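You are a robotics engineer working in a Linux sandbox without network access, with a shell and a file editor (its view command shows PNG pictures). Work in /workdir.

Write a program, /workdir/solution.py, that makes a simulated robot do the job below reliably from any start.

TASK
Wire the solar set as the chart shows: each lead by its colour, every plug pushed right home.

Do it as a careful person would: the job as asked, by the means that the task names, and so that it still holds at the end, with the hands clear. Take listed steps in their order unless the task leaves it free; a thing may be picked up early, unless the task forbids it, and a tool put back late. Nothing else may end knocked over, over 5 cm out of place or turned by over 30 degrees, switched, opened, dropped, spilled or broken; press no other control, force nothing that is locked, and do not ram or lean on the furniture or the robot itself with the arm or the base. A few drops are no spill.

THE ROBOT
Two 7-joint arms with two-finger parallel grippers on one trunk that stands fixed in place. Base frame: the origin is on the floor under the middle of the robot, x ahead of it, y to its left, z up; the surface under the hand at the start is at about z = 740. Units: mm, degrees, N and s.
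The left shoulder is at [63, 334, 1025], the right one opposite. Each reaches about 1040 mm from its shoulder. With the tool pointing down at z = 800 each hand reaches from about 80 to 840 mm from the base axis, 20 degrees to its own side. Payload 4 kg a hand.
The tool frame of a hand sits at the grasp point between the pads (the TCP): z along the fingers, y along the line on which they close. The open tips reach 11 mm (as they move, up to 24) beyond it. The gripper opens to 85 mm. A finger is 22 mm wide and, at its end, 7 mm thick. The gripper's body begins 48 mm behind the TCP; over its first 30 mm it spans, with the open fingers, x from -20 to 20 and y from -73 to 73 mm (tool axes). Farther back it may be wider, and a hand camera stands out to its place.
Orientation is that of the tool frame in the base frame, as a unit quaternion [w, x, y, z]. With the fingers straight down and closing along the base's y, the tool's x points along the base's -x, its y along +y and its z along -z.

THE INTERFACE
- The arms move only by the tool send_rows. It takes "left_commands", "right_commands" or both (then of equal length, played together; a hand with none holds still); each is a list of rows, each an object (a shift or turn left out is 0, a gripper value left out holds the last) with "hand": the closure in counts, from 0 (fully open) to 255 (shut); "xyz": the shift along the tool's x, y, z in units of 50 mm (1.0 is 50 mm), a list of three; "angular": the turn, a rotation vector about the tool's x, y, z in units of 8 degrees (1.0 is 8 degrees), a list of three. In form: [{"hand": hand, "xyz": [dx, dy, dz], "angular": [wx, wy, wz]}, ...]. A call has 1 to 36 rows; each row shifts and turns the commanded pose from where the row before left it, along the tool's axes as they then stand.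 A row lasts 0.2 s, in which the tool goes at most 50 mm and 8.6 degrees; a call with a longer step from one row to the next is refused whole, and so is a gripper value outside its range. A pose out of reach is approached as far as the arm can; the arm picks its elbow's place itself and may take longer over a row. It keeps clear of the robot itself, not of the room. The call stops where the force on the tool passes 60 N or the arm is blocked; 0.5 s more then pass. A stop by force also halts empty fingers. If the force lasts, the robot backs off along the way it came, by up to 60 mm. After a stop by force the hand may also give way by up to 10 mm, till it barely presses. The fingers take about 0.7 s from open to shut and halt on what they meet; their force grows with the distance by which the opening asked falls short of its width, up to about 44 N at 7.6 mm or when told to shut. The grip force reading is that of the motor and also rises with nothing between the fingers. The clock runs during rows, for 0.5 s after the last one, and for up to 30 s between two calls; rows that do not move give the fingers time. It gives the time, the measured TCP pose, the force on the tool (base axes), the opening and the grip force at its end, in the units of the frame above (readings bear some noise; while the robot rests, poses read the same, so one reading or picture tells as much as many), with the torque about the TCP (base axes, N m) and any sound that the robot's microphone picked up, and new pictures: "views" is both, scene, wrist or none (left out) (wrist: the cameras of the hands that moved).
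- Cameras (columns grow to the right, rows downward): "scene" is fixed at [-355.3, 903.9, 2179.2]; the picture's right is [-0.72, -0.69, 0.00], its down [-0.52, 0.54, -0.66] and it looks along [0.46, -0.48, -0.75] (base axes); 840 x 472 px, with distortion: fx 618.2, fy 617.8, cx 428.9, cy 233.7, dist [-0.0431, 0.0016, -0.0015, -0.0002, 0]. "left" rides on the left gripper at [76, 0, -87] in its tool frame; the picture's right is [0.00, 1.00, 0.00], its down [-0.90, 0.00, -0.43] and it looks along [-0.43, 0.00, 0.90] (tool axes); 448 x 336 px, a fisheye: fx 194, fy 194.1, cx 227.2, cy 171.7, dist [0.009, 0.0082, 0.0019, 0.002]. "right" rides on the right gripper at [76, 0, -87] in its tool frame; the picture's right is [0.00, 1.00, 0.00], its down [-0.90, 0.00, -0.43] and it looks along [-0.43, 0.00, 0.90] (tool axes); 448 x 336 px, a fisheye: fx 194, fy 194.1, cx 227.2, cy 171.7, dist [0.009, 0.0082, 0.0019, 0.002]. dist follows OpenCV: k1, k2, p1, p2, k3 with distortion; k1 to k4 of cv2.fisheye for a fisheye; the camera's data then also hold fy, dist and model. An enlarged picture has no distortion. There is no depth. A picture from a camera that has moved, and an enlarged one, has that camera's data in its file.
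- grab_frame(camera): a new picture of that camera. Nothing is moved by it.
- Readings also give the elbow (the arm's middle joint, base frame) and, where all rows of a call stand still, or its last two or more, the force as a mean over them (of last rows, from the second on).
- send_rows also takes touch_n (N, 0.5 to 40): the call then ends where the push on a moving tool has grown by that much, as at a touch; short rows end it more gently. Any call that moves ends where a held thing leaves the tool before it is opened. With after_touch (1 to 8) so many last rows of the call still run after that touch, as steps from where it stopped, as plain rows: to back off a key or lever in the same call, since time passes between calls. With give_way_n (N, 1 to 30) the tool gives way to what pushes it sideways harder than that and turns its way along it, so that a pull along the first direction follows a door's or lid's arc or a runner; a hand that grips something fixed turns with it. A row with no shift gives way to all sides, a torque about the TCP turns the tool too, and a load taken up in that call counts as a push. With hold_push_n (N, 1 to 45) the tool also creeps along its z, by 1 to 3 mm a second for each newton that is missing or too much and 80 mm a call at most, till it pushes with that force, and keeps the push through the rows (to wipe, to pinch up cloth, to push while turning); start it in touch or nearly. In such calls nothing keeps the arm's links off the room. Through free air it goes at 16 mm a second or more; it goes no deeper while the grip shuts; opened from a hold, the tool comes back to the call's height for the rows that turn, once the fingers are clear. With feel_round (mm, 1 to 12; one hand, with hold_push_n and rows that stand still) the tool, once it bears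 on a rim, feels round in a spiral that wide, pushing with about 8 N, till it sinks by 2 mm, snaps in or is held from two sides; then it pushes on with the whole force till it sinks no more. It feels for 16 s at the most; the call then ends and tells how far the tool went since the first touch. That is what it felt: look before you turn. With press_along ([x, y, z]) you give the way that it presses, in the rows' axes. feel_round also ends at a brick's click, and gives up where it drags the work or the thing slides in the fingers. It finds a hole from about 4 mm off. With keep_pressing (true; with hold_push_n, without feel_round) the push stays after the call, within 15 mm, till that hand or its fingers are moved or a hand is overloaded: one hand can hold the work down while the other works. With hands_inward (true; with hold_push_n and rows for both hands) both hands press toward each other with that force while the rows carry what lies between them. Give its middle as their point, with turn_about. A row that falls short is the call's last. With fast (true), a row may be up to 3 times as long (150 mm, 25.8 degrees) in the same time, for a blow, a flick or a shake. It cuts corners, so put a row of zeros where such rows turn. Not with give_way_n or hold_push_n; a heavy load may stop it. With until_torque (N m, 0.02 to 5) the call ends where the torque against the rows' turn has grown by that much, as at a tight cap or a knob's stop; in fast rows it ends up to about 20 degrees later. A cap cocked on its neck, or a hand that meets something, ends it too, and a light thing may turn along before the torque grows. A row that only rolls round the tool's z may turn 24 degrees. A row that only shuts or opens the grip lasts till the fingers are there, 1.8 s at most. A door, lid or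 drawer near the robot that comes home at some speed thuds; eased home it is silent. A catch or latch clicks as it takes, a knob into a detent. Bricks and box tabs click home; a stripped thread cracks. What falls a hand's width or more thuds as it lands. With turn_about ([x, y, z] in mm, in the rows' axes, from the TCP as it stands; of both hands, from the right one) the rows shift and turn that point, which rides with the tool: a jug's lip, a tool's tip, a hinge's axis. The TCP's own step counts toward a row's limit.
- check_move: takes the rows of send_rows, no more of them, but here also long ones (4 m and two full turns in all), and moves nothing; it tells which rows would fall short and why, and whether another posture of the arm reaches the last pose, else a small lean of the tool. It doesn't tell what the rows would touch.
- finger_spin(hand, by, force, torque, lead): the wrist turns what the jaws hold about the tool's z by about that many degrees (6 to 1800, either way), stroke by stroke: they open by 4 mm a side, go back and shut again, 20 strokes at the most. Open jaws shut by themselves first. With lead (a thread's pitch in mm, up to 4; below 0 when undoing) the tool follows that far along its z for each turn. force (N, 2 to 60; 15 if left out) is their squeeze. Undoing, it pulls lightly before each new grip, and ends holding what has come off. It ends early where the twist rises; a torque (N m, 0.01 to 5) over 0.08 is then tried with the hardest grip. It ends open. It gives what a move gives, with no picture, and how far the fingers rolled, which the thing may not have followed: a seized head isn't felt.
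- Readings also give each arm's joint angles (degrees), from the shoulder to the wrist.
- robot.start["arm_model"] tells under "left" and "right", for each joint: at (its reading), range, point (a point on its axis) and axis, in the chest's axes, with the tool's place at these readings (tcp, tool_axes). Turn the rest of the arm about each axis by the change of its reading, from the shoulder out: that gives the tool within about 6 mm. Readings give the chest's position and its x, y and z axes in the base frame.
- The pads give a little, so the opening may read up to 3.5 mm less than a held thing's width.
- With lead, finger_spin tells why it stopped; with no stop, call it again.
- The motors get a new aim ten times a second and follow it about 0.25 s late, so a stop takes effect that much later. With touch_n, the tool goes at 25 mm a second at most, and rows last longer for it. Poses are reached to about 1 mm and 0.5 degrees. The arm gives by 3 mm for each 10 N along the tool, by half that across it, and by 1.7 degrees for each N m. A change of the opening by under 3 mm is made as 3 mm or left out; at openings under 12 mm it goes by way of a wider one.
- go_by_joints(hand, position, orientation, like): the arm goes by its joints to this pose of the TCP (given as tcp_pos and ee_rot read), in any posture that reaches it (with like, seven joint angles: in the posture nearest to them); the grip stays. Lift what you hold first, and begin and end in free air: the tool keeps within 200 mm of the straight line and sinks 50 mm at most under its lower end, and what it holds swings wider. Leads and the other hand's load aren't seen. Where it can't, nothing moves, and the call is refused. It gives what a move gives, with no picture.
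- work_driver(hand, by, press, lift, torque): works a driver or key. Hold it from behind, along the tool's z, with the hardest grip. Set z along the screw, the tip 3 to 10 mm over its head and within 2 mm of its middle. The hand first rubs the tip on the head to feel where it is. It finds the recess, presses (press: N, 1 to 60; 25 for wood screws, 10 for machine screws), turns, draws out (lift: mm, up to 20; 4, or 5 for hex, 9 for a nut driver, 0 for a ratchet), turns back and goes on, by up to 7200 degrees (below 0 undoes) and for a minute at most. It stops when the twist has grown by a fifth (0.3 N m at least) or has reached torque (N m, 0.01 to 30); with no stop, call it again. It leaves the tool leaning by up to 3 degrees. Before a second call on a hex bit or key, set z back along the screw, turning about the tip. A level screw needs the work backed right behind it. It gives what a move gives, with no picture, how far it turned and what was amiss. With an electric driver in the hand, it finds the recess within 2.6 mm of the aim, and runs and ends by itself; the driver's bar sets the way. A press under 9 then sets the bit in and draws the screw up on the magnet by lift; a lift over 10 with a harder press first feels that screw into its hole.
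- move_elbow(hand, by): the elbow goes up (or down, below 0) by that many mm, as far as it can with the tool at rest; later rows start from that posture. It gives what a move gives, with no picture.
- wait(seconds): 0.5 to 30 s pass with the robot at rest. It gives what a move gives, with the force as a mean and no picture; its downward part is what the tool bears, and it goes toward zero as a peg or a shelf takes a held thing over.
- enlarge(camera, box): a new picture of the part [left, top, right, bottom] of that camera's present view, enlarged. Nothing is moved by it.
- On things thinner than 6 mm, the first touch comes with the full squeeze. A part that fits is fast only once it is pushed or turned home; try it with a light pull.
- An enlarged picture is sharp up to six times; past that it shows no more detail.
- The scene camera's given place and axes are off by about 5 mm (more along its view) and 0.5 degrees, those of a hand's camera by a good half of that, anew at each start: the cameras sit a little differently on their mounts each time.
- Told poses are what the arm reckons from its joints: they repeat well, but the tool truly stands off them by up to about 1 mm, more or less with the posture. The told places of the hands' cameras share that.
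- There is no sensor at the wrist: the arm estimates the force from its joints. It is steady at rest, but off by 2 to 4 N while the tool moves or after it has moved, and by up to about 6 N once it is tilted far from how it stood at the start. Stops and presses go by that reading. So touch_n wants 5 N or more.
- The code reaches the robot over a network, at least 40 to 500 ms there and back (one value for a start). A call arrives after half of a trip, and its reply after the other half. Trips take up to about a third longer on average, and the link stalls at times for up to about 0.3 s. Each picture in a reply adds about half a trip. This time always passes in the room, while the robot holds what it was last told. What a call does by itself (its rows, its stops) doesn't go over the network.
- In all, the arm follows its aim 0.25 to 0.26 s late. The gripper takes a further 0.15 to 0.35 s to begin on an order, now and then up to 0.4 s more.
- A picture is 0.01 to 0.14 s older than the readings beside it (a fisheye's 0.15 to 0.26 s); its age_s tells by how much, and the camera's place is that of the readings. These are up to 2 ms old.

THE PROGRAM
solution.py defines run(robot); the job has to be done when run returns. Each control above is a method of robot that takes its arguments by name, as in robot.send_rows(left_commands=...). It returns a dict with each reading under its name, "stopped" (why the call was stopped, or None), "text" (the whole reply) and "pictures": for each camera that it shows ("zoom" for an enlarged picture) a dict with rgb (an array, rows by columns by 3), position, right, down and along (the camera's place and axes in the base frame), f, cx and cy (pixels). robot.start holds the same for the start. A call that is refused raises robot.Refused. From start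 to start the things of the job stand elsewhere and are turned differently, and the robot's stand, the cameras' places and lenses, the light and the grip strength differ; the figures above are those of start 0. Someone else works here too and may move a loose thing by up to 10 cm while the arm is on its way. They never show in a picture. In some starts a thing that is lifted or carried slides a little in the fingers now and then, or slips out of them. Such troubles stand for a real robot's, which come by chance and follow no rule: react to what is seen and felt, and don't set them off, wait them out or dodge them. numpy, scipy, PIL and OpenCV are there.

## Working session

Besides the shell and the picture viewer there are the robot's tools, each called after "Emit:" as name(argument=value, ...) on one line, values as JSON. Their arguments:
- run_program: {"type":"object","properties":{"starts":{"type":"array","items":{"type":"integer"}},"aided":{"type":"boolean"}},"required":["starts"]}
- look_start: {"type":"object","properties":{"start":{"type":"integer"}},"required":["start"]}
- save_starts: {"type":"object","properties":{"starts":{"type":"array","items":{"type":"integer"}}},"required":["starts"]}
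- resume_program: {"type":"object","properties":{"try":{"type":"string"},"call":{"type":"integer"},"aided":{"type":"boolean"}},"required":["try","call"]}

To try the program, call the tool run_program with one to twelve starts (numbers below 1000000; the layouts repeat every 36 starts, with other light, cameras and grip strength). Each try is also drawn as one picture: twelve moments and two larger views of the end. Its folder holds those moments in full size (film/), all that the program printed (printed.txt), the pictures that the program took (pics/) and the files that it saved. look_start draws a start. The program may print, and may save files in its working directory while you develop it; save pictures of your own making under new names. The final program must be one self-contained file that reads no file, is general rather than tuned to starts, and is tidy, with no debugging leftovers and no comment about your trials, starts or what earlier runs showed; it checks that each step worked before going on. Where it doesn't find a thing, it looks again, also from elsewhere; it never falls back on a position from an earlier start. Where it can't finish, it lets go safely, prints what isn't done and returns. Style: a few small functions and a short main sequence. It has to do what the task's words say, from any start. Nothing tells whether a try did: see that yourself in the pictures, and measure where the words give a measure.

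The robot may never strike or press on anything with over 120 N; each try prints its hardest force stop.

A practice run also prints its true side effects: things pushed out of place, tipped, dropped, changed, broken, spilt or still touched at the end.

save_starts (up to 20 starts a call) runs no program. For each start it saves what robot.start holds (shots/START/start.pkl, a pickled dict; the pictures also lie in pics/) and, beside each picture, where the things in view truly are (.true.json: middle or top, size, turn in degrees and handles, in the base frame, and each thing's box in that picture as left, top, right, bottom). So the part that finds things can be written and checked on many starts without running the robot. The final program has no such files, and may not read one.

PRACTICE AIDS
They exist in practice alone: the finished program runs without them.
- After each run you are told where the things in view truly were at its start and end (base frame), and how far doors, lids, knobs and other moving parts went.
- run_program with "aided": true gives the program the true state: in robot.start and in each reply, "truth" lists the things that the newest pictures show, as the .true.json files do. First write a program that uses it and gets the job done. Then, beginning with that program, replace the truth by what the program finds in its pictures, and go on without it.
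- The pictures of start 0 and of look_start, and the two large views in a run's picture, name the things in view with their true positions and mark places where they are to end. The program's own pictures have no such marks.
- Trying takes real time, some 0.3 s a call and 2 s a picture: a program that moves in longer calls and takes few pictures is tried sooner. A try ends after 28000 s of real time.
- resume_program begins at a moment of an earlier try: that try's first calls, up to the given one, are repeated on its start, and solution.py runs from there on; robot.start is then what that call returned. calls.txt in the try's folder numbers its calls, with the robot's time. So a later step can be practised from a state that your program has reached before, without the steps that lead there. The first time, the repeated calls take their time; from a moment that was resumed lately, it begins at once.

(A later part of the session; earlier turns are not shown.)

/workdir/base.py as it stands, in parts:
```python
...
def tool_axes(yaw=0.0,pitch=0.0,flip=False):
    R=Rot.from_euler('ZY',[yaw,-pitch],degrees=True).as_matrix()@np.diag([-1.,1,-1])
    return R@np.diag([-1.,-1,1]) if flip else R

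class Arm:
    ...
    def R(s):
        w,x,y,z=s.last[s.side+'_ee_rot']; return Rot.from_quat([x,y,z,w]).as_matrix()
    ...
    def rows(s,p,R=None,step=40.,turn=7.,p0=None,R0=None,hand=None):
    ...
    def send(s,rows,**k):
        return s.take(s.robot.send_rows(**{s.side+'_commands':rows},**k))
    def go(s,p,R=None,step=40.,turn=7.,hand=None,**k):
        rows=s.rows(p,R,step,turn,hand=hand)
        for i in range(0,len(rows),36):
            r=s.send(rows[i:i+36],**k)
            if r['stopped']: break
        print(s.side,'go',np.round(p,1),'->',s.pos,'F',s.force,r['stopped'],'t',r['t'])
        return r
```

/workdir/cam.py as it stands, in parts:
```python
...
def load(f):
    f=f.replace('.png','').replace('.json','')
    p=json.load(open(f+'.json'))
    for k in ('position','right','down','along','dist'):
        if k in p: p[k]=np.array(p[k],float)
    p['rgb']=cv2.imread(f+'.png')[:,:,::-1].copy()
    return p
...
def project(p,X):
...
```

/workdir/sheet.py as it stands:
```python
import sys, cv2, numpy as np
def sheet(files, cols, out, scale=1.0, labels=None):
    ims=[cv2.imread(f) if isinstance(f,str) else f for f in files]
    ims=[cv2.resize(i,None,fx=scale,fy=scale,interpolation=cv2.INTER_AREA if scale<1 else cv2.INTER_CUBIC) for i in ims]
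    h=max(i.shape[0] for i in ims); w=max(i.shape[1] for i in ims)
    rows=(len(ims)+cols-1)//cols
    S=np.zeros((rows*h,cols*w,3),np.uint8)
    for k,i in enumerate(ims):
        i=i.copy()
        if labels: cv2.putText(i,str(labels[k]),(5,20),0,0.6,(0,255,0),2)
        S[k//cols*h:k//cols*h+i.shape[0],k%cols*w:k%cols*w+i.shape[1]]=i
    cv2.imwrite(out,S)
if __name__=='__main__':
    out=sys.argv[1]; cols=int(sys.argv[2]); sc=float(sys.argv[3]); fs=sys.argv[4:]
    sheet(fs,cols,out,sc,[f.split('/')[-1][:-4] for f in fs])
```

View /workdir/tmp/a.png

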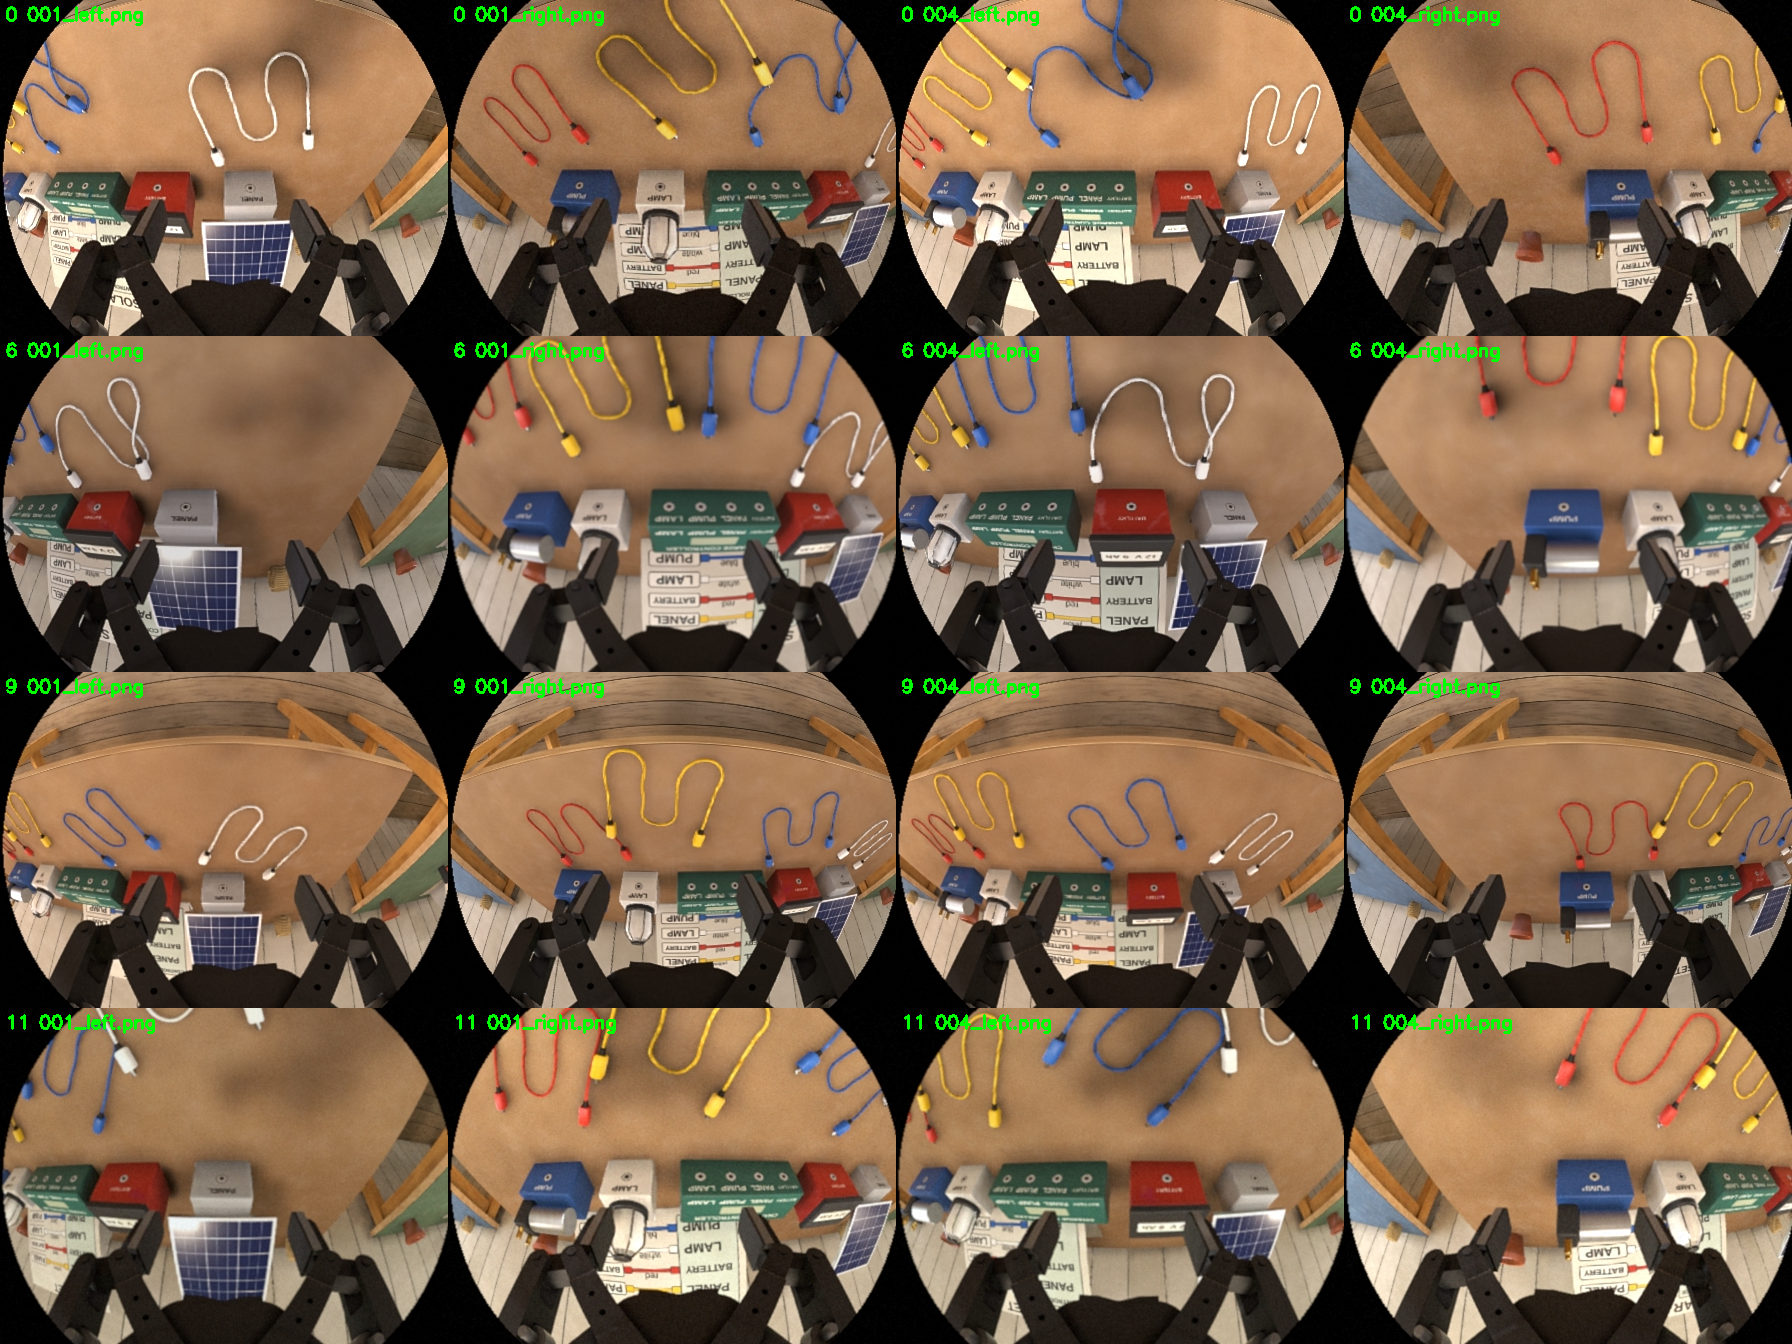

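```bash
cd /workdir; cat > ring.py <<'E'
from cam import *
import glob
from scipy.optimize import minimize
from scipy.ndimage import map_coordinates, maximum_filter
def ring_pattern():
    pts=[];val=[]
    for r,n,v in ((0,1,-1),(1.6,6,-1),(4.9,12,1),(8.5,12,0.0)):
        for k in range(n):
            a=2*np.pi*k/n; pts.append((0,r*np.cos(a),r*np.sin(a))); val.append(v)
    return np.array(pts),np.array(val)
def ring_score(p,C):
    g=np.log(p['rgb'].astype(np.float32).mean(2)+8)
    def samp(r,n):
        out=[]
        for k in range(n):
            a=2*np.pi*k/n
            uv=project(p,C+[0,r*np.cos(a),r*np.sin(a)]).astype(np.float32)
            out.append(cv2.remap(g,uv[...,0],uv[...,1],cv2.INTER_LINEAR,borderValue=np.nan))
        return np.array(out)
    hole=samp(1.0,3).mean(0); ring=samp(4.9,10)
    return np.nan_to_num(ring.mean(0)-1.5*ring.std(0)-hole)
if __name__=='__main__':
  from sheet import sheet
  ims=[]
  for s in range(12):
    ps=[load(f) for f in sorted(glob.glob(f'runs/007_start{s}/pics/00[2356]_zoom.png'))]
    res=[]
    for p in ps:
        X,Y=np.meshgrid(np.arange(500,780,1.),np.arange(p['position'][1]-230,p['position'][1]+230,.5),indexing='ij')
        C=np.stack([X,Y,np.full_like(X,781)],-1)
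        S=ring_score(p,C)
        pk=np.argwhere((S==maximum_filter(S,(31,41)))&(S>0.35))
        res+=[(round(Y[i,j],1),X[i,j],round(float(S[i,j]),2)) for i,j in pk]
    print(s,' '.join(f'{y:.0f},{x:.0f}({v})' for y,x,v in sorted(res)))
E
python3 ring.py; python3 sheet.py tmp/a.png 4 1 runs/007_start{6,9}/pics/00[2356]_zoom.png runs/007_start{6,9}/pics/01*_zoom.png
```

```text
0 -235,599(1.58) -234,736(0.46) -232,599(1.6) -195,762(0.36) -160,592(0.48) -156,778(0.79) -141,696(0.4) -133,746(0.41) -108,640(0.78) -89,640(1.05) -84,598(1.45) -68,630(0.81) -40,685(0.39) 28,598(1.54) 33,601(1.5) 56,505(0.39) 58,779(0.36) 62,779(0.42) 76,600(1.49) 80,602(1.51) 103,772(0.64) 116,772(0.62) 126,601(1.47) 135,770(0.5) 174,602(1.47) 177,776(0.84) 293,601(1.44) 298,602(1.45) 449,635(0.74) 460,601(1.51) 469,645(0.6) 485,635(0.84)
1 -236,651(1.47) -124,651(1.53) -76,651(1.45) -28,651(1.5) 19,651(1.5) 27,650(1.03) 96,567(0.52) 147,649(1.59) 307,648(0.43) 314,649(1.49)
2 -211,778(0.35) -205,736(0.38) -171,637(0.69) -152,638(1.07) -151,706(0.36) -138,596(1.52) -128,628(1.24) -87,777(0.62) -28,600(1.56) 18,600(1.57) 27,602(1.48) 47,779(0.57) 66,599(1.52) 73,603(1.49) 73,771(0.68) 87,779(0.41) 102,777(0.51) 118,779(0.39) 121,603(1.44) 130,779(0.4) 149,765(0.63) 206,510(0.48) 244,603(1.49) 244,604(1.42) 392,638(0.41) 409,604(1.54) 410,647(0.47) 429,638(0.52)
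3 -183,645(1.48) -182,693(0.89) -141,714(0.57) -114,720(0.35) -72,644(1.49) -25,646(1.38) 23,646(1.4) 33,549(0.44) 68,645(0.43) 73,642(1.4) 174,559(0.49) 189,528(0.47) 192,643(1.56) 311,547(0.47) 337,679(0.47) 353,689(0.48) 354,643(1.37) 360,641(1.42) 372,679(0.4)
4 -177,689(0.44) -117,779(0.36) -71,651(1.4) -24,650(1.4) 23,650(1.44) 25,658(1.55) 63,537(0.42) 69,649(0.61) 72,570(0.48) 74,657(1.63) 191,522(0.41) 198,657(1.5) 282,618(0.36) 338,699(0.43) 355,711(0.43) 362,657(1.46) 365,657(1.46) 375,699(0.55) 399,710(0.69)
5 -210,711(0.87) -188,658(1.59) -184,698(1.03) -77,660(1.41) -28,662(1.61) 20,660(1.57) 32,569(0.47) 62,528(0.44) 68,660(1.52) 72,656(1.49) 88,524(0.36) 196,654(1.59) 283,632(0.45) 355,705(0.67) 358,653(1.57) 362,653(1.5) 375,695(0.94) 391,706(0.56)
6 -219,590(0.38) -199,590(0.72) -180,555(1.58) -177,589(0.55) -99,740(0.37) -79,756(0.57) -71,725(0.77) -68,556(1.55) -55,756(0.59) -42,730(0.52) -41,758(0.64) -24,721(0.63) -21,757(0.58) -21,556(1.52) 27,556(1.5) 30,777(0.61) 48,763(0.54) 70,556(1.62) 73,763(0.61) 75,557(1.54) 115,557(0.35) 153,729(1.34) 169,727(0.93) 182,731(1.06) 193,556(1.63) 219,732(0.93) 233,735(0.65) 249,731(1.01) 280,541(0.51) 280,580(0.43) 333,588(0.63) 351,590(0.73) 358,555(1.62) 371,583(0.7)
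7 -267,703(0.39) -232,654(1.39) -120,655(1.44) -72,655(1.39) -25,655(1.43) 23,656(1.47) 146,648(1.47) 196,547(0.48) 299,698(0.38) 314,648(1.51) 320,687(0.48) 599,655(0.36) 618,688(0.39)
8 -122,707(1.42) -89,568(0.42) -73,707(1.54) -72,530(0.36) -67,514(0.41) -25,704(0.8) -24,707(1.38) 14,513(0.37) 25,707(1.39) 39,517(0.46) 71,517(0.41) 148,704(1.39) 279,591(0.41) 298,763(0.36) 312,705(1.39) 313,704(1.4)
9 -167,757(0.54) -159,526(0.41) -147,758(0.82) -135,702(1.73) -125,756(1.0) -23,699(1.67) -23,704(1.13) 24,699(1.6) 72,699(1.54) 73,705(1.58) 122,706(1.57) 148,595(0.37) 245,703(1.65) 387,582(0.54) 394,752(0.43) 411,705(1.64) 412,764(0.5) 430,752(0.59) 503,634(0.37)
10 -166,696(0.58) -146,696(0.91) -134,647(1.59) -125,694(0.86) -23,648(1.51) 24,647(1.61) 29,647(1.18) 56,523(0.45) 70,647(0.57) 77,646(1.54) 95,525(0.5) 120,648(1.57) 124,647(1.51) 161,779(0.68) 183,726(0.67) 220,503(0.57) 240,647(1.55) 251,646(1.59) 262,535(0.43) 284,618(0.37) 303,768(0.41) 327,730(0.38) 392,693(0.79) 409,646(1.56) 410,695(0.55) 427,686(0.69)
11 -163,584(0.44) -144,584(0.94) -131,550(1.56) -122,583(0.85) -105,770(0.36) -105,750(0.48) -56,692(0.38) -54,758(0.41) -39,735(0.42) -27,736(0.59) -22,549(1.64) -14,704(0.51) 2,706(0.56) 6,731(0.76) 15,706(0.55) 19,728(0.7) 24,549(1.57) 30,555(1.51) 33,704(0.46) 38,726(0.53) 71,549(1.5) 78,554(1.5) 124,555(1.46) 225,725(0.84) 247,555(1.52) 262,729(0.61) 289,531(0.49) 297,728(0.6) 311,731(0.42) 395,586(0.41) 412,553(1.56) 413,587(0.41) 431,581(0.4)
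```

View /workdir/tmp/a.png

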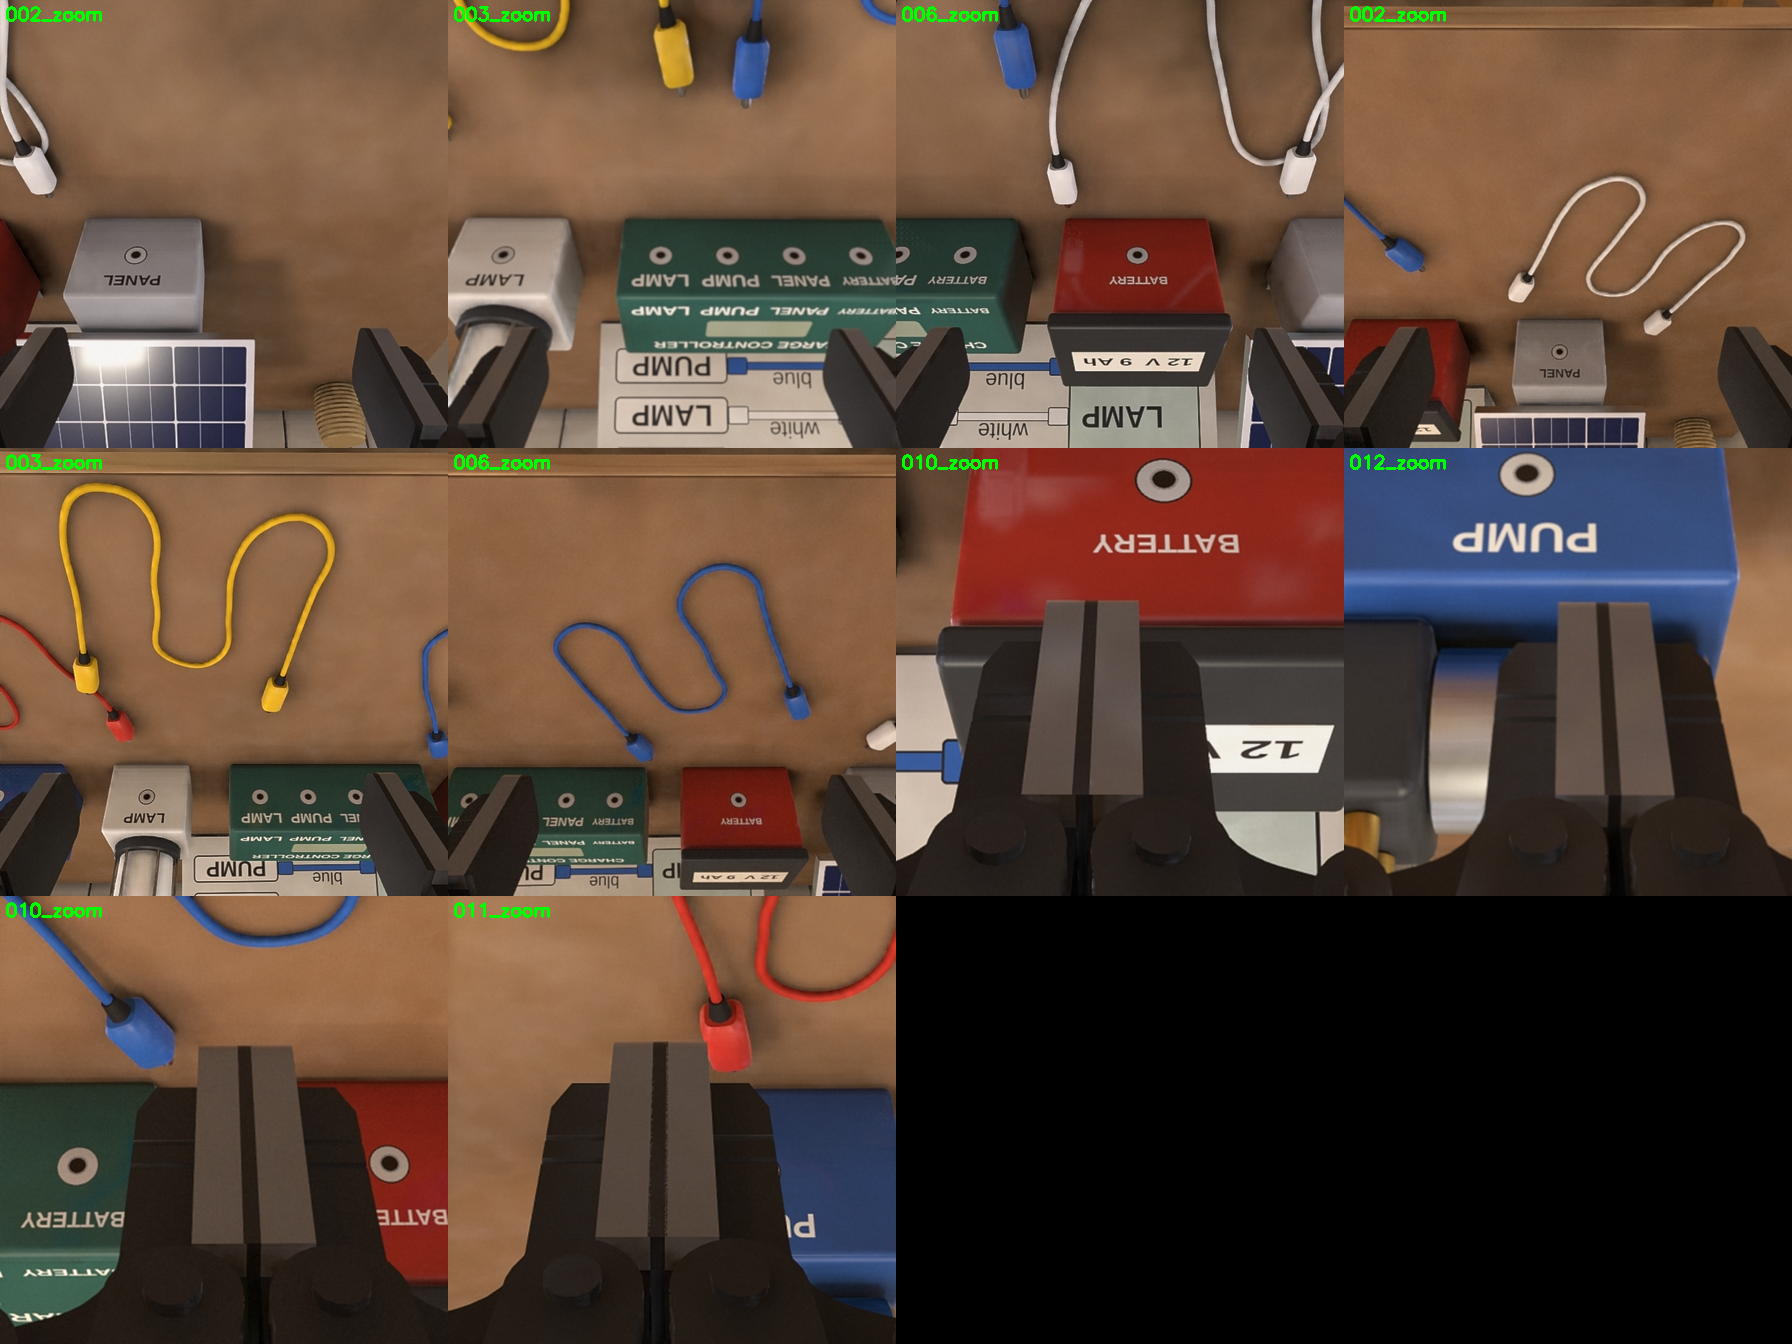

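```bash
cd /workdir; python3 - <<'E'
import pickle,numpy as np
from scipy.spatial.transform import Rotation as Rot
for side in ('left','right'):
    P=[];A=[];J=[];F=[]
    for s in range(36):
        d=pickle.load(open(f'shots/{s}/start.pkl','rb'))
        w,x,y,z=d[side+'_ee_rot']; R=Rot.from_quat([x,y,z,w]).as_matrix(); p=d['pictures'][side]
        P.append(R.T@(p['position']-d[side+'_tcp_pos'])); A.append(np.r_[R.T@p['along'],R.T@p['right']]); J.append(d[side+'_joint angles']); F.append([p['f'],p['cx'],p['cy']])
    print(side,np.mean(P,0).round(2),np.std(P,0).round(2),np.mean(A,0).round(4),np.std(A,0).round(4),np.min(F,0),np.max(F,0))
    print(np.array(J).round().astype(int)[:14].tolist())
E
python3 - <<'E'
import glob,cv2
from sheet import *
fs=[]
for s in range(12): fs+=sorted(glob.glob(f'/workdir/runs/007_start{s}/pics/01*_zoom.png'))
sheet([cv2.imread(f)[120:400,90:330] for f in fs],8,'/workdir/tmp/a.png',1)
E
```

```text
left [ 76.31   0.12 -86.4 ] [0.47 0.5  0.17] [-4.302e-01 -1.000e-04  9.027e-01 -4.000e-04  1.000e+00 -0.000e+00] [0.001  0.0012 0.0005 0.0011 0.     0.0011] [194.  227.2 171.7] [194.  227.2 171.7]
[[34, 26, 64, 79, -24, 89, -152], [9, 17, -25, 82, 7, 83, 147], [127, -29, 78, 92, 28, 94, 132], [-24, 40, -73, 84, 38, 84, 131], [-10, 21, -31, 83, 11, 79, 158], [3, 13, -25, 88, 5, 80, 152], [-8, 23, -31, 86, 12, 75, 155], [13, 20, -24, 78, 8, 84, 144], [-11, 28, -42, 84, 19, 75, 148], [-38, 32, -75, 86, 31, 85, 142], [-28, 25, -59, 81, 21, 85, 150], [-44, 36, -103, 90, 35, 98, 123], [-3, 30, -39, 75, 18, 82, 146], [5, 19, -32, 81, 10, 83, 144]]
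right [ 7.615e+01 -1.000e-02 -8.612e+01] [0.73 0.7  0.21] [-4.301e-01 -0.000e+00  9.028e-01 -3.000e-04  1.000e+00 -1.000e-04] [0.0008 0.001  0.0004 0.0011 0.     0.001 ] [194.  227.2 171.7] [194.  227.2 171.7]
[[15, 21, -24, 73, 8, 87, 142], [-43, 17, -78, 88, 17, 88, 145], [1, 17, -34, 77, 9, 90, 146], [-8, 31, -44, 78, 21, 79, 144], [-35, 20, -74, 90, 20, 85, 140], [-2, 20, -39, 87, 12, 78, 142], [-28, 31, -68, 80, 29, 87, 142], [-40, 33, -76, 92, 33, 81, 141], [-40, 34, -84, 81, 34, 94, 140], [-12, 30, -48, 78, 22, 82, 144], [-2, 31, -40, 74, 20, 82, 144], [6, 22, -35, 80, 12, 82, 140], [-24, 32, -64, 80, 28, 85, 141], [-13, 16, -46, 85, 11, 85, 146]]
```

View /workdir/tmp/a.png

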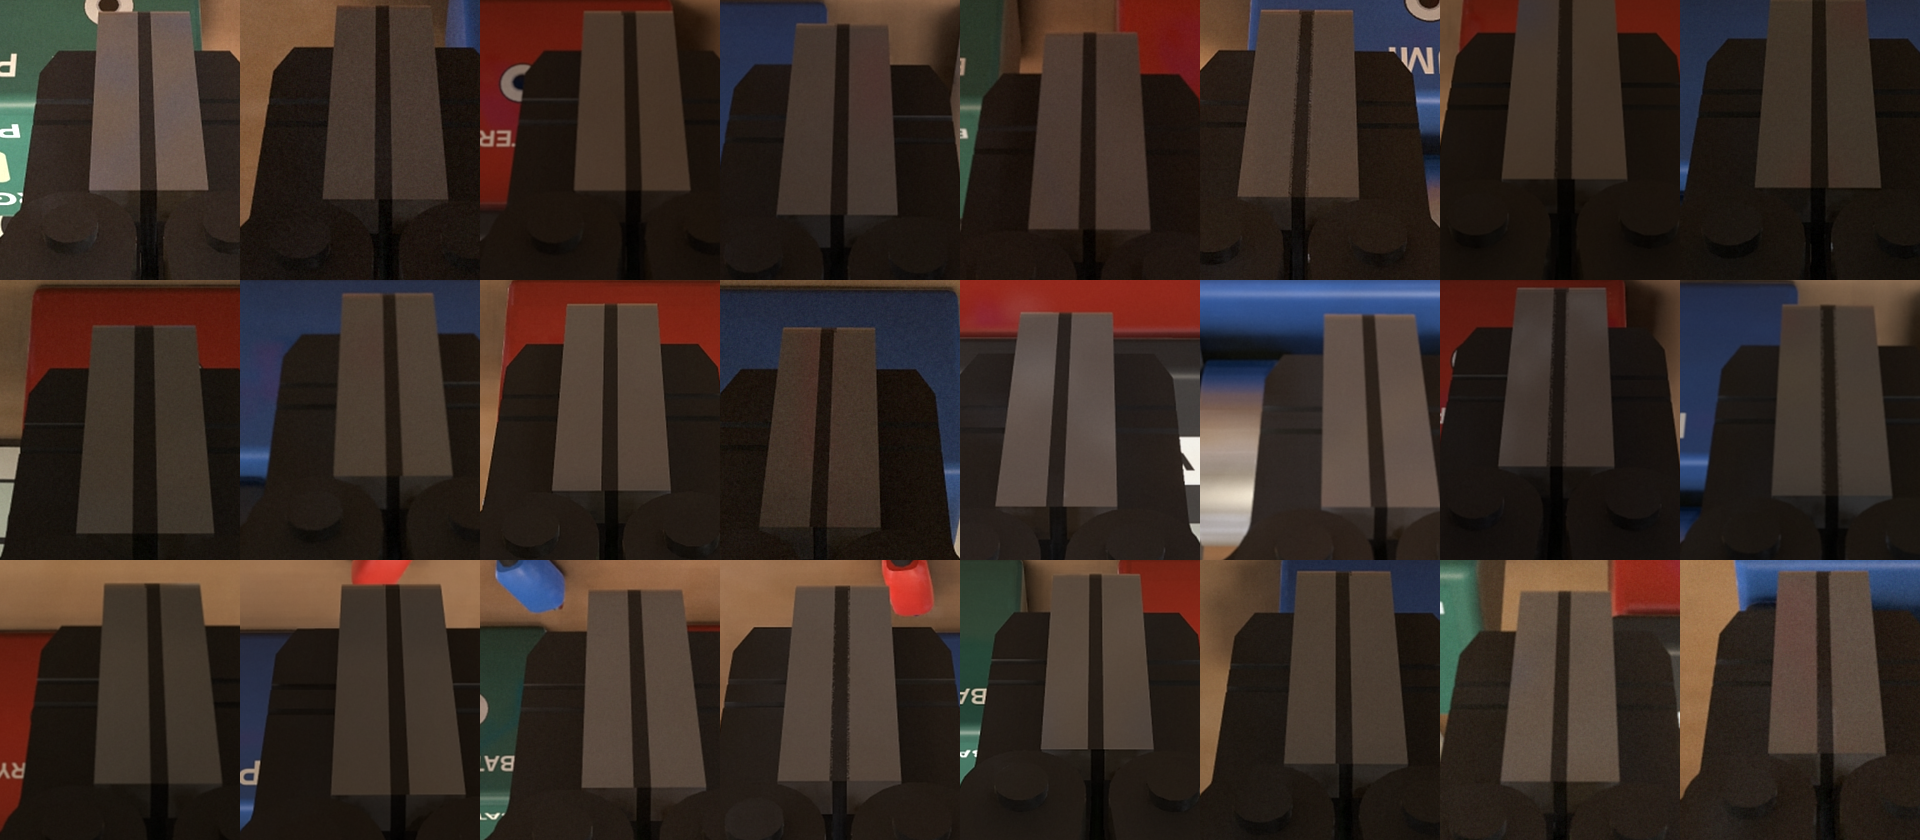

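```bash
cd /workdir; cat > fit.py <<'E'
from cam import *
import glob
from scipy.optimize import minimize
def sample(img,uv):
    uv=np.asarray(uv,np.float32)
    from scipy.ndimage import map_coordinates
    if img.ndim==2: return map_coordinates(img,[uv[...,1],uv[...,0]],order=1,mode='nearest')
    return np.stack([map_coordinates(img[...,c],[uv[...,1],uv[...,0]],order=1,mode='nearest') for c in range(3)],-1)
CAM=np.array([76.2,0,-86.25]); CA=np.array([[0,1,0],[-.9028,0,-.4301],[-.4301,0,.9028]])
def in_tool(p,off=(0,0,0)):
    q=dict(p); q['position']=CAM+off; q['right'],q['down'],q['along']=CA; return q
def edge_pts(poly,n=12):
    a=poly; b=np.roll(poly,-1,0); t=(np.arange(n)+.5)/n
    P=a[:,None]+(b-a)[:,None]*t[:,None]; e=b-a; N=np.stack([e[:,1],-e[:,0]],1); N/=np.linalg.norm(N,axis=1,keepdims=True)
    N*=np.sign(((a+b)/2-poly.mean(0))[0]@N[0])
    return P,N[:,None]+0*P
if __name__=='__main__':
  out=[]
  for s in range(12):
    for f in sorted(glob.glob(f'runs/007_start{s}/pics/01*_zoom.png')):
        p=load(f); g=np.log(p['rgb'].astype(np.float32)+10)
        def score(x,d,img,m):
            w,gp,z0,z1=m; q=in_tool(p,x); tot=0
            for sg in (1,-1):
                poly=project(q,[[11,sg*gp,z0],[11,sg*w,z0],[11,sg*w,z1],[11,sg*gp,z1]])
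                P,N=edge_pts(poly); D=sample(img,P-d*N)-sample(img,P+d*N)
                sd=D.mean(-1); sd[2]=np.linalg.norm(D[2],axis=-1)/1.7; sd[1,9:]=0
                tot+=np.clip(sd,-.5,.5).mean()
            return tot
        m=(7.4,1.,-13.5,24)
        i1=cv2.GaussianBlur(g,(0,0),3); i2=cv2.GaussianBlur(g,(0,0),1.2)
        a=CA[2]; grid=[u*CA[0]+v*CA[1]+w*CA[2] for u in np.arange(-6,6.1,.75) for v in np.arange(-6,6.1,1.5) for w in (-3,3)]
        x=max(grid,key=lambda x:score(x,5,i1,m))
        for d,im in ((5,i1),(1.5,i2)):
            x=minimize(lambda x:-score(x,d,im,m),x,method='Nelder-Mead',options=dict(initial_simplex=np.vstack([x,x+np.eye(3)*d/5]),xatol=.01,fatol=1e-5)).x
        y0=np.array([*x,7.4,1.]); 
        r=minimize(lambda y:-score(y[:3],1.5,i2,(y[3],y[4],-13.5,24)),y0,method='Nelder-Mead',options=dict(initial_simplex=np.vstack([y0,y0+np.eye(5)*.15]),xatol=.01,fatol=1e-5))
        print(s,x.round(2),round(score(x,1.5,i2,m),2),r.x.round(2),round(-r.fun,2)); out.append(r.x)
  print(np.mean(out,0).round(2),np.std(out,0).round(2))
E
time python3 fit.py
cat base.py > solution.py; cat >> solution.py <<'E'

def zoom(robot,A,X,size):
    p=robot.grab_frame(camera=A.side)['pictures'][A.side]
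    c=np.array([p['right'],p['down'],p['along']])@(np.array(X)-p['position'])
    r=np.hypot(c[0],c[1]); t=np.arctan2(r,c[2]); u=p['cx']+p['f']*t*c[0]/r; v=p['cy']+p['f']*t*c[1]/r
    z=robot.enlarge(camera=A.side,box=[int(u-size/2),int(v-size/2),int(u+size/2),int(v+size/2)])['pictures']['zoom']
    print('cam in tool',np.round(A.R.T@(z['position']-A.pos),2))

def run(robot):
    L=Arm(robot,'left'); R=Arm(robot,'right')
    c=np.array([461.,-42,748]); 
    R.go([440,-100,900],tool_axes(0,0),hand=255); R.send([{}]*3)
    zoom(robot,R,R.pos,80)
    R.send([{'hand':0}])
    for yaw,pitch,back,up in ((35,-20,-50,45),(35,25,-20,35),(-55,25,-20,35),(-55,-20,-50,45),(-10,25,-20,35)):
        d=np.array([np.cos(np.radians(yaw)),np.sin(np.radians(yaw)),0])
        R.go(c-back*d+[0,0,up+20],tool_axes(yaw,pitch)); R.send([{}]*2)
        zoom(robot,R,c,80)
    r=robot.check_move(right_commands=R.rows([680,295,801],tool_axes(0,25),step=2000,turn=360)); print(r)
    r=robot.check_move(right_commands=R.rows([500,-100,801],tool_axes(130,25),step=2000,turn=360)); print(r)
    r=robot.check_move(right_commands=R.rows([500,-100,801],tool_axes(0,25),step=2000,turn=360)); print(r)
E
```

```text
0 [ 2.39 -1.15 -6.56] 0.37 [ 2.28 -1.22 -6.44  7.56  0.81] 0.45
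0 [ 5.64 -0.9  -9.01] 0.38 [ 4.34 -0.92 -7.51  6.3   0.95] 0.62
1 [ 1.73 -1.67 -5.64] 0.38 [ 1.06 -1.74 -4.9   5.64  0.76] 0.74
1 [-2.63  1.75  2.62] 0.31 [-2.88  1.49  2.89  5.39  0.73] 0.66
2 [ 7.99  0.79 -7.1 ] 0.43 [ 8.28  0.72 -7.44  6.27  0.85] 0.71
2 [ 5.9   3.79 -9.61] 0.41 [ 6.15  3.88 -9.91  6.26  0.81] 0.69
3 [-3.05  0.97 -1.68] 0.51 [-2.82  1.1  -2.02  5.82  0.82] 0.85
3 [-0.44 -0.45 -3.66] 0.46 [-0.41 -0.36 -3.7   6.04  0.82] 0.77
4 [ 7.53 -0.72 -3.41] 0.55 [ 7.49 -1.06 -3.34  6.73  1.22] 0.91
4 [-1.71 -1.47 -0.93] 0.38 [-1.71 -1.73 -0.93  7.91  0.74] 0.49
5 [-2.14  0.69  1.56] 0.37 [-2.25  0.56  1.68  7.59  0.76] 0.48
5 [ 1.66  3.49 -2.47] 0.22 [ 1.9   3.33 -2.87  7.82  0.77] 0.33
6 [ 8.62  4.13 -8.36] 0.55 [ 8.43  4.08 -8.05  6.26  0.88] 0.83
6 [ 1.82 -3.89 -0.75] 0.34 [ 2.   -4.16 -0.95  5.58  0.74] 0.64
7 [ 1.38  1.85 -5.81] 0.38 [ 1.43  1.93 -5.89  5.71  0.76] 0.72
7 [ 8.49 -1.53 -9.7 ] 0.32 [ 8.43 -1.69 -9.63  6.23  0.73] 0.6
8 [ 5.28 -2.37 -4.97] 0.5 [ 5.28 -2.32 -4.97  6.35  0.85] 0.81
8 [ 2.97 -2.29 -0.95] 0.51 [ 2.72 -2.21 -0.68  6.34  0.87] 0.78
9 [ 7.22 -2.64 -6.6 ] 0.44 [ 7.03 -2.71 -6.33  6.27  0.85] 0.7
9 [ 7.55  2.78 -7.91] 0.28 [ 7.08  1.7  -7.4   6.25  0.89] 0.62
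10 [ 1.73 -0.17 -5.94] 0.34 [ 1.6  -0.13 -5.78  5.52  0.77] 0.7
10 [ 4.44 -0.93 -6.89] 0.5 [ 4.44 -0.98 -6.89  6.18  0.86] 0.78
11 [  9.83   1.63 -10.3 ] 0.43 [ 9.51  1.59 -9.93  6.25  0.84] 0.71
11 [ 1.99 -0.84 -4.79] 0.22 [ 1.88 -0.97 -4.67  7.42  0.79] 0.32
[ 3.39 -0.08 -4.82  6.4   0.83] [3.76 2.1  3.43 0.72 0.1 ]
real	0m5.262s
user	0m5.333s
sys	0m0.080s
```

Emit:
run_program(starts=[2])

```text
start 2: the program ran to its end; ended at 24 s after 28 calls; force stops 0; side effects: none; picture: runs/008_start2/film.png
truly, at the start (base frame, mm): yellow lead middle [436.0, -151.0, 743.0]; yellow plug middle [461.0, -42.0, 748.0], turned -55.0 degrees; yellow plug middle [548.0, -164.0, 748.0], turned -55.0 degrees; red lead middle [516.0, -365.0, 743.0]; red plug middle [556.0, -261.0, 748.0], turned -63.0 degrees; red plug middle [624.0, -394.0, 748.0], turned -63.0 degrees; white lead middle [472.0, 485.0, 743.0]; white plug middle [583.0, 498.0, 748.0], turned -125.0 degrees; white plug middle [496.0, 376.0, 748.0], turned -125.0 degrees; blue lead middle [415.0, 181.0, 743.0]; blue plug middle [520.0, 219.0, 748.0], turned -112.0 degrees; blue plug middle [465.0, 80.0, 748.0], turned -112.0 degrees
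truly, at the end (base frame, mm): yellow lead middle [436.0, -151.0, 743.0]; yellow plug middle [461.0, -42.0, 748.0], turned -55.0 degrees; yellow plug middle [548.0, -164.0, 748.0], turned -55.0 degrees; red lead middle [516.0, -365.0, 743.0]; red plug middle [556.0, -261.0, 748.0], turned -63.0 degrees; red plug middle [624.0, -394.0, 748.0], turned -63.0 degrees; white lead middle [472.0, 485.0, 743.0]; white plug middle [583.0, 498.0, 748.0], turned -125.0 degrees; white plug middle [496.0, 376.0, 748.0], turned -125.0 degrees; blue lead middle [415.0, 181.0, 743.0]; blue plug middle [520.0, 219.0, 748.0], turned -112.0 degrees; blue plug middle [465.0, 80.0, 748.0], turned -112.0 degrees; wiring chart middle [883.0, 18.0, 873.0], turned -78.0 degrees
right go [ 440 -100  900] -> [440.2 -99.1 899.1] F [-0.1 -0.9  0.7] None t 1.9
cam in tool [ 75.23   0.13 -86.35]
right go [502.  -13.3 813. ] -> [502.3 -13.7 813.9] F [0.5 0.7 1.4] None t 7.1
cam in tool [ 75.3   -0.7  -86.38]
right go [477.4 -30.5 803. ] -> [476.6 -30.4 803.4] F [-1.9  0.5 -0.8] None t 10.6
cam in tool [ 75.94  -0.57 -85.82]
right go [472.5 -58.4 803. ] -> [472.6 -58.1 801.7] F [-2.  -0.6  0.8] None t 15.2
cam in tool [ 75.64   1.03 -86.13]
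right go [489.7 -83.  813. ] -> [489.7 -83.7 813.8] F [-1.  -1.7  0.5] None t 18.5
cam in tool [ 75.78   1.02 -85.99]
right go [480.7 -45.5 803. ] -> [480.7 -44.6 802.9] F [-2.   1.2  0.1] None t 22.5
cam in tool [ 75.31   0.43 -85.85]
{'stopped': None, 'text': 'right hand would fall short: row 1 (row 1: joint 4 at its end (1 is at the shoulder); short by 63.0 mm and 1.0 degrees; no clear posture reaches the last pose from here; it does with the tool turned by [19.0, -21.0, 9.0] degrees about the base axes)', 'right hand would fall short': 'row 1 (row 1: joint 4 at its end (1 is at the shoulder); short by 63.0 mm and 1.0 degrees; no clear posture reaches the last pose from here; it does with the tool turned by [19.0, -21.0, 9.0] degrees about the base axes)', 'pictures': {}}
{'stopped': None, 'text': 'every row is in reach', 'every row is in reach': '', 'pictures': {}}
{'stopped': None, 'text': 'every row is in reach', 'every row is in reach': '', 'pictures': {}}
```

```bash
cd /workdir; python3 - <<'E'
from fit import *
# corners picked from the contact sheet: (top row, bottom row, top width, bottom width)
obs=[(12,190,98,118),(7,199,96,123),(12,191,94,115),(24,214,95,119),(33,230,95,121),(11,197,96,121),(46,253,102,136),(13,196,92,118),(24,211,93,118),(48,247,95,120),(33,227,95,121),(35,227,92,119),(9,187,94,116),(26,216,94,118),(24,224,96,127),(26,235,100,133),(30,227,96,124),(26,221,96,122),(15,190,88,112),(11,204,96,123),(31,222,95,121),(12,194,93,117)]
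m=np.mean(obs,0); print(m)
p=load('runs/007_start0/pics/010_zoom'); q=in_tool(p); print(p['f'],p['cx'],p['cy'])
for v,w in ((m[0]+120-1.5,m[2]),(m[1]+120-2,m[3])):
    d=ray(q,[p['cx']+w/2,v]); t=(11-CAM[0])/d[0]; print(CAM+d*t)
E
python3 sheet.py tmp/a.png 3 1.3 runs/008_start2/pics/*zoom.png; ls runs/008_start2/pics/*zoom.png
```

```text
[ 23.09090909 213.72727273  95.04545455 121.        ]
1021.4 224.8 36.5
[11.          5.80044289 20.78355067]
[ 11.           5.58855568 -12.80042829]
runs/008_start2/pics/004_zoom.png
runs/008_start2/pics/010_zoom.png
runs/008_start2/pics/015_zoom.png
runs/008_start2/pics/020_zoom.png
runs/008_start2/pics/024_zoom.png
runs/008_start2/pics/029_zoom.png
```

View /workdir/tmp/a.png

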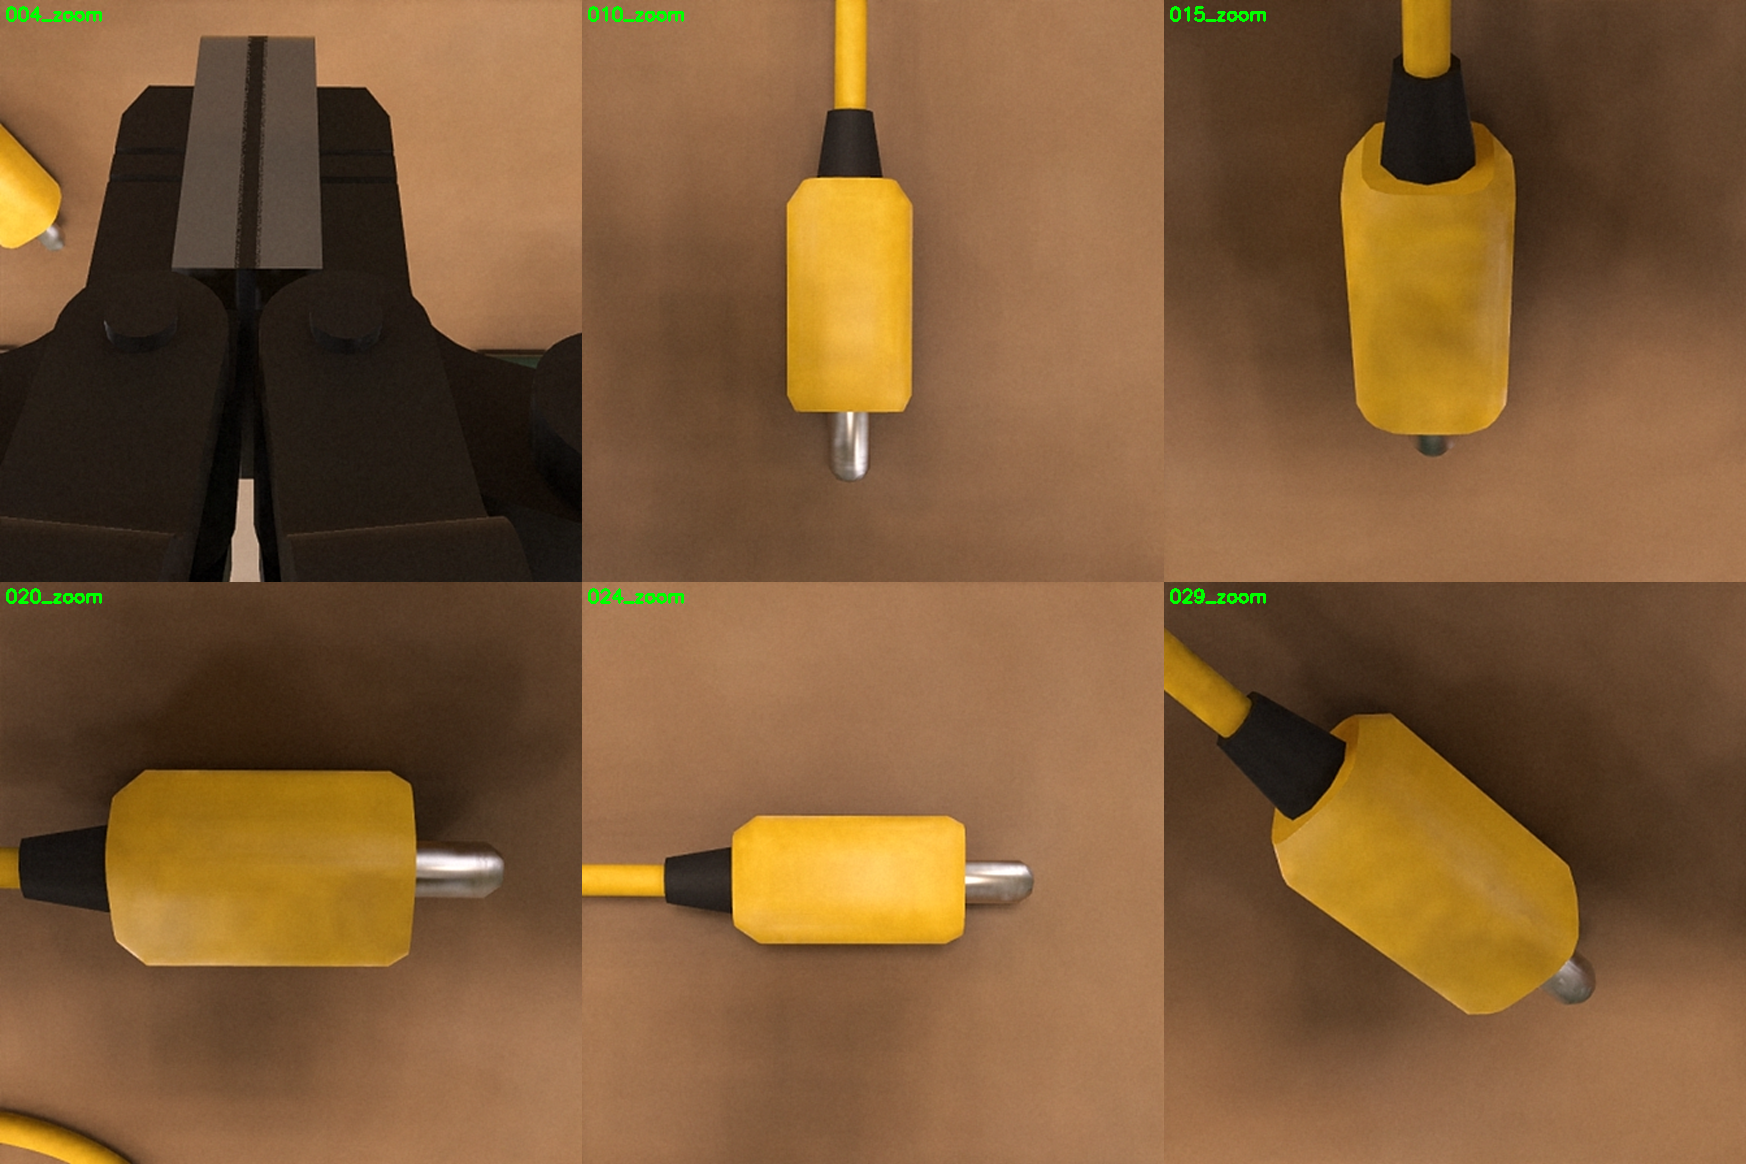

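```bash
cd /workdir; cat base.py > solution.py; cat >> solution.py <<'E'

def show(R,tag=''):
    r=R.last
    extra=[l for l in r['text'].split('\n') if not l.startswith(('left_','right_','chest','t:','right joints','left joints'))]
    print(tag,R.pos,'F',R.force,r['stopped'],extra,[(t['centre'],t['tilt']) for t in r.get('truth',[]) if t['name']=='yellow plug' and t['centre'][2]>760])

def run(robot):
    R=Arm(robot,'right')
    A=tool_axes(0,25)
    def fwd(d,n=1,**k): R.send([{'xyz':(R.R.T@[d/n,0,0]/50).tolist()}]*n+[{},{}],**k)
    for dy,dz in ((0,0),(1.5,0),(0,-2),(0,2),(3,0)):
        p=np.array([568,-284.7+dy,801.3+dz])
        for _ in range(2): R.send(R.rows(p,A)+[{}])
        show(R,(dy,dz))
        fwd(12,4); show(R,' ')
        fwd(5,2); show(R,' ')
        fwd(-17,3)
    R.send([{}]*3,hold_push_n=40,press_along=(R.R.T@[1,0,0]).tolist(),feel_round=4); show(R,'feel')
    R.send([{}]*3); show(R,'rest')
    for i in range(5): fwd(-4); show(R,'pull')
    fwd(-15,3)
    Rr=Rot.from_euler('X',25,degrees=True).as_matrix()
    axis=np.array([565,-284.7,780.7]); p=axis+Rr@[0,0,20.6]
    for _ in range(2): R.send(R.rows(p,Rr@A)+[{}])
    show(R,'rolled')
    R.send([{}]*10,hold_push_n=40,press_along=(R.R.T@[1,0,0]).tolist()); show(R,'hold')
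    R.send([{}]*3); show(R,'rest')
    R.send([{'hand':180}]); show(R,'open')
    R.send([{'xyz':[0,0,-.5]}]*2,views='wrist'); show(R,'away')
    print(robot.enlarge(camera='right',box=[187,130,267,210]).keys())
E
```

```text
(no output)
```

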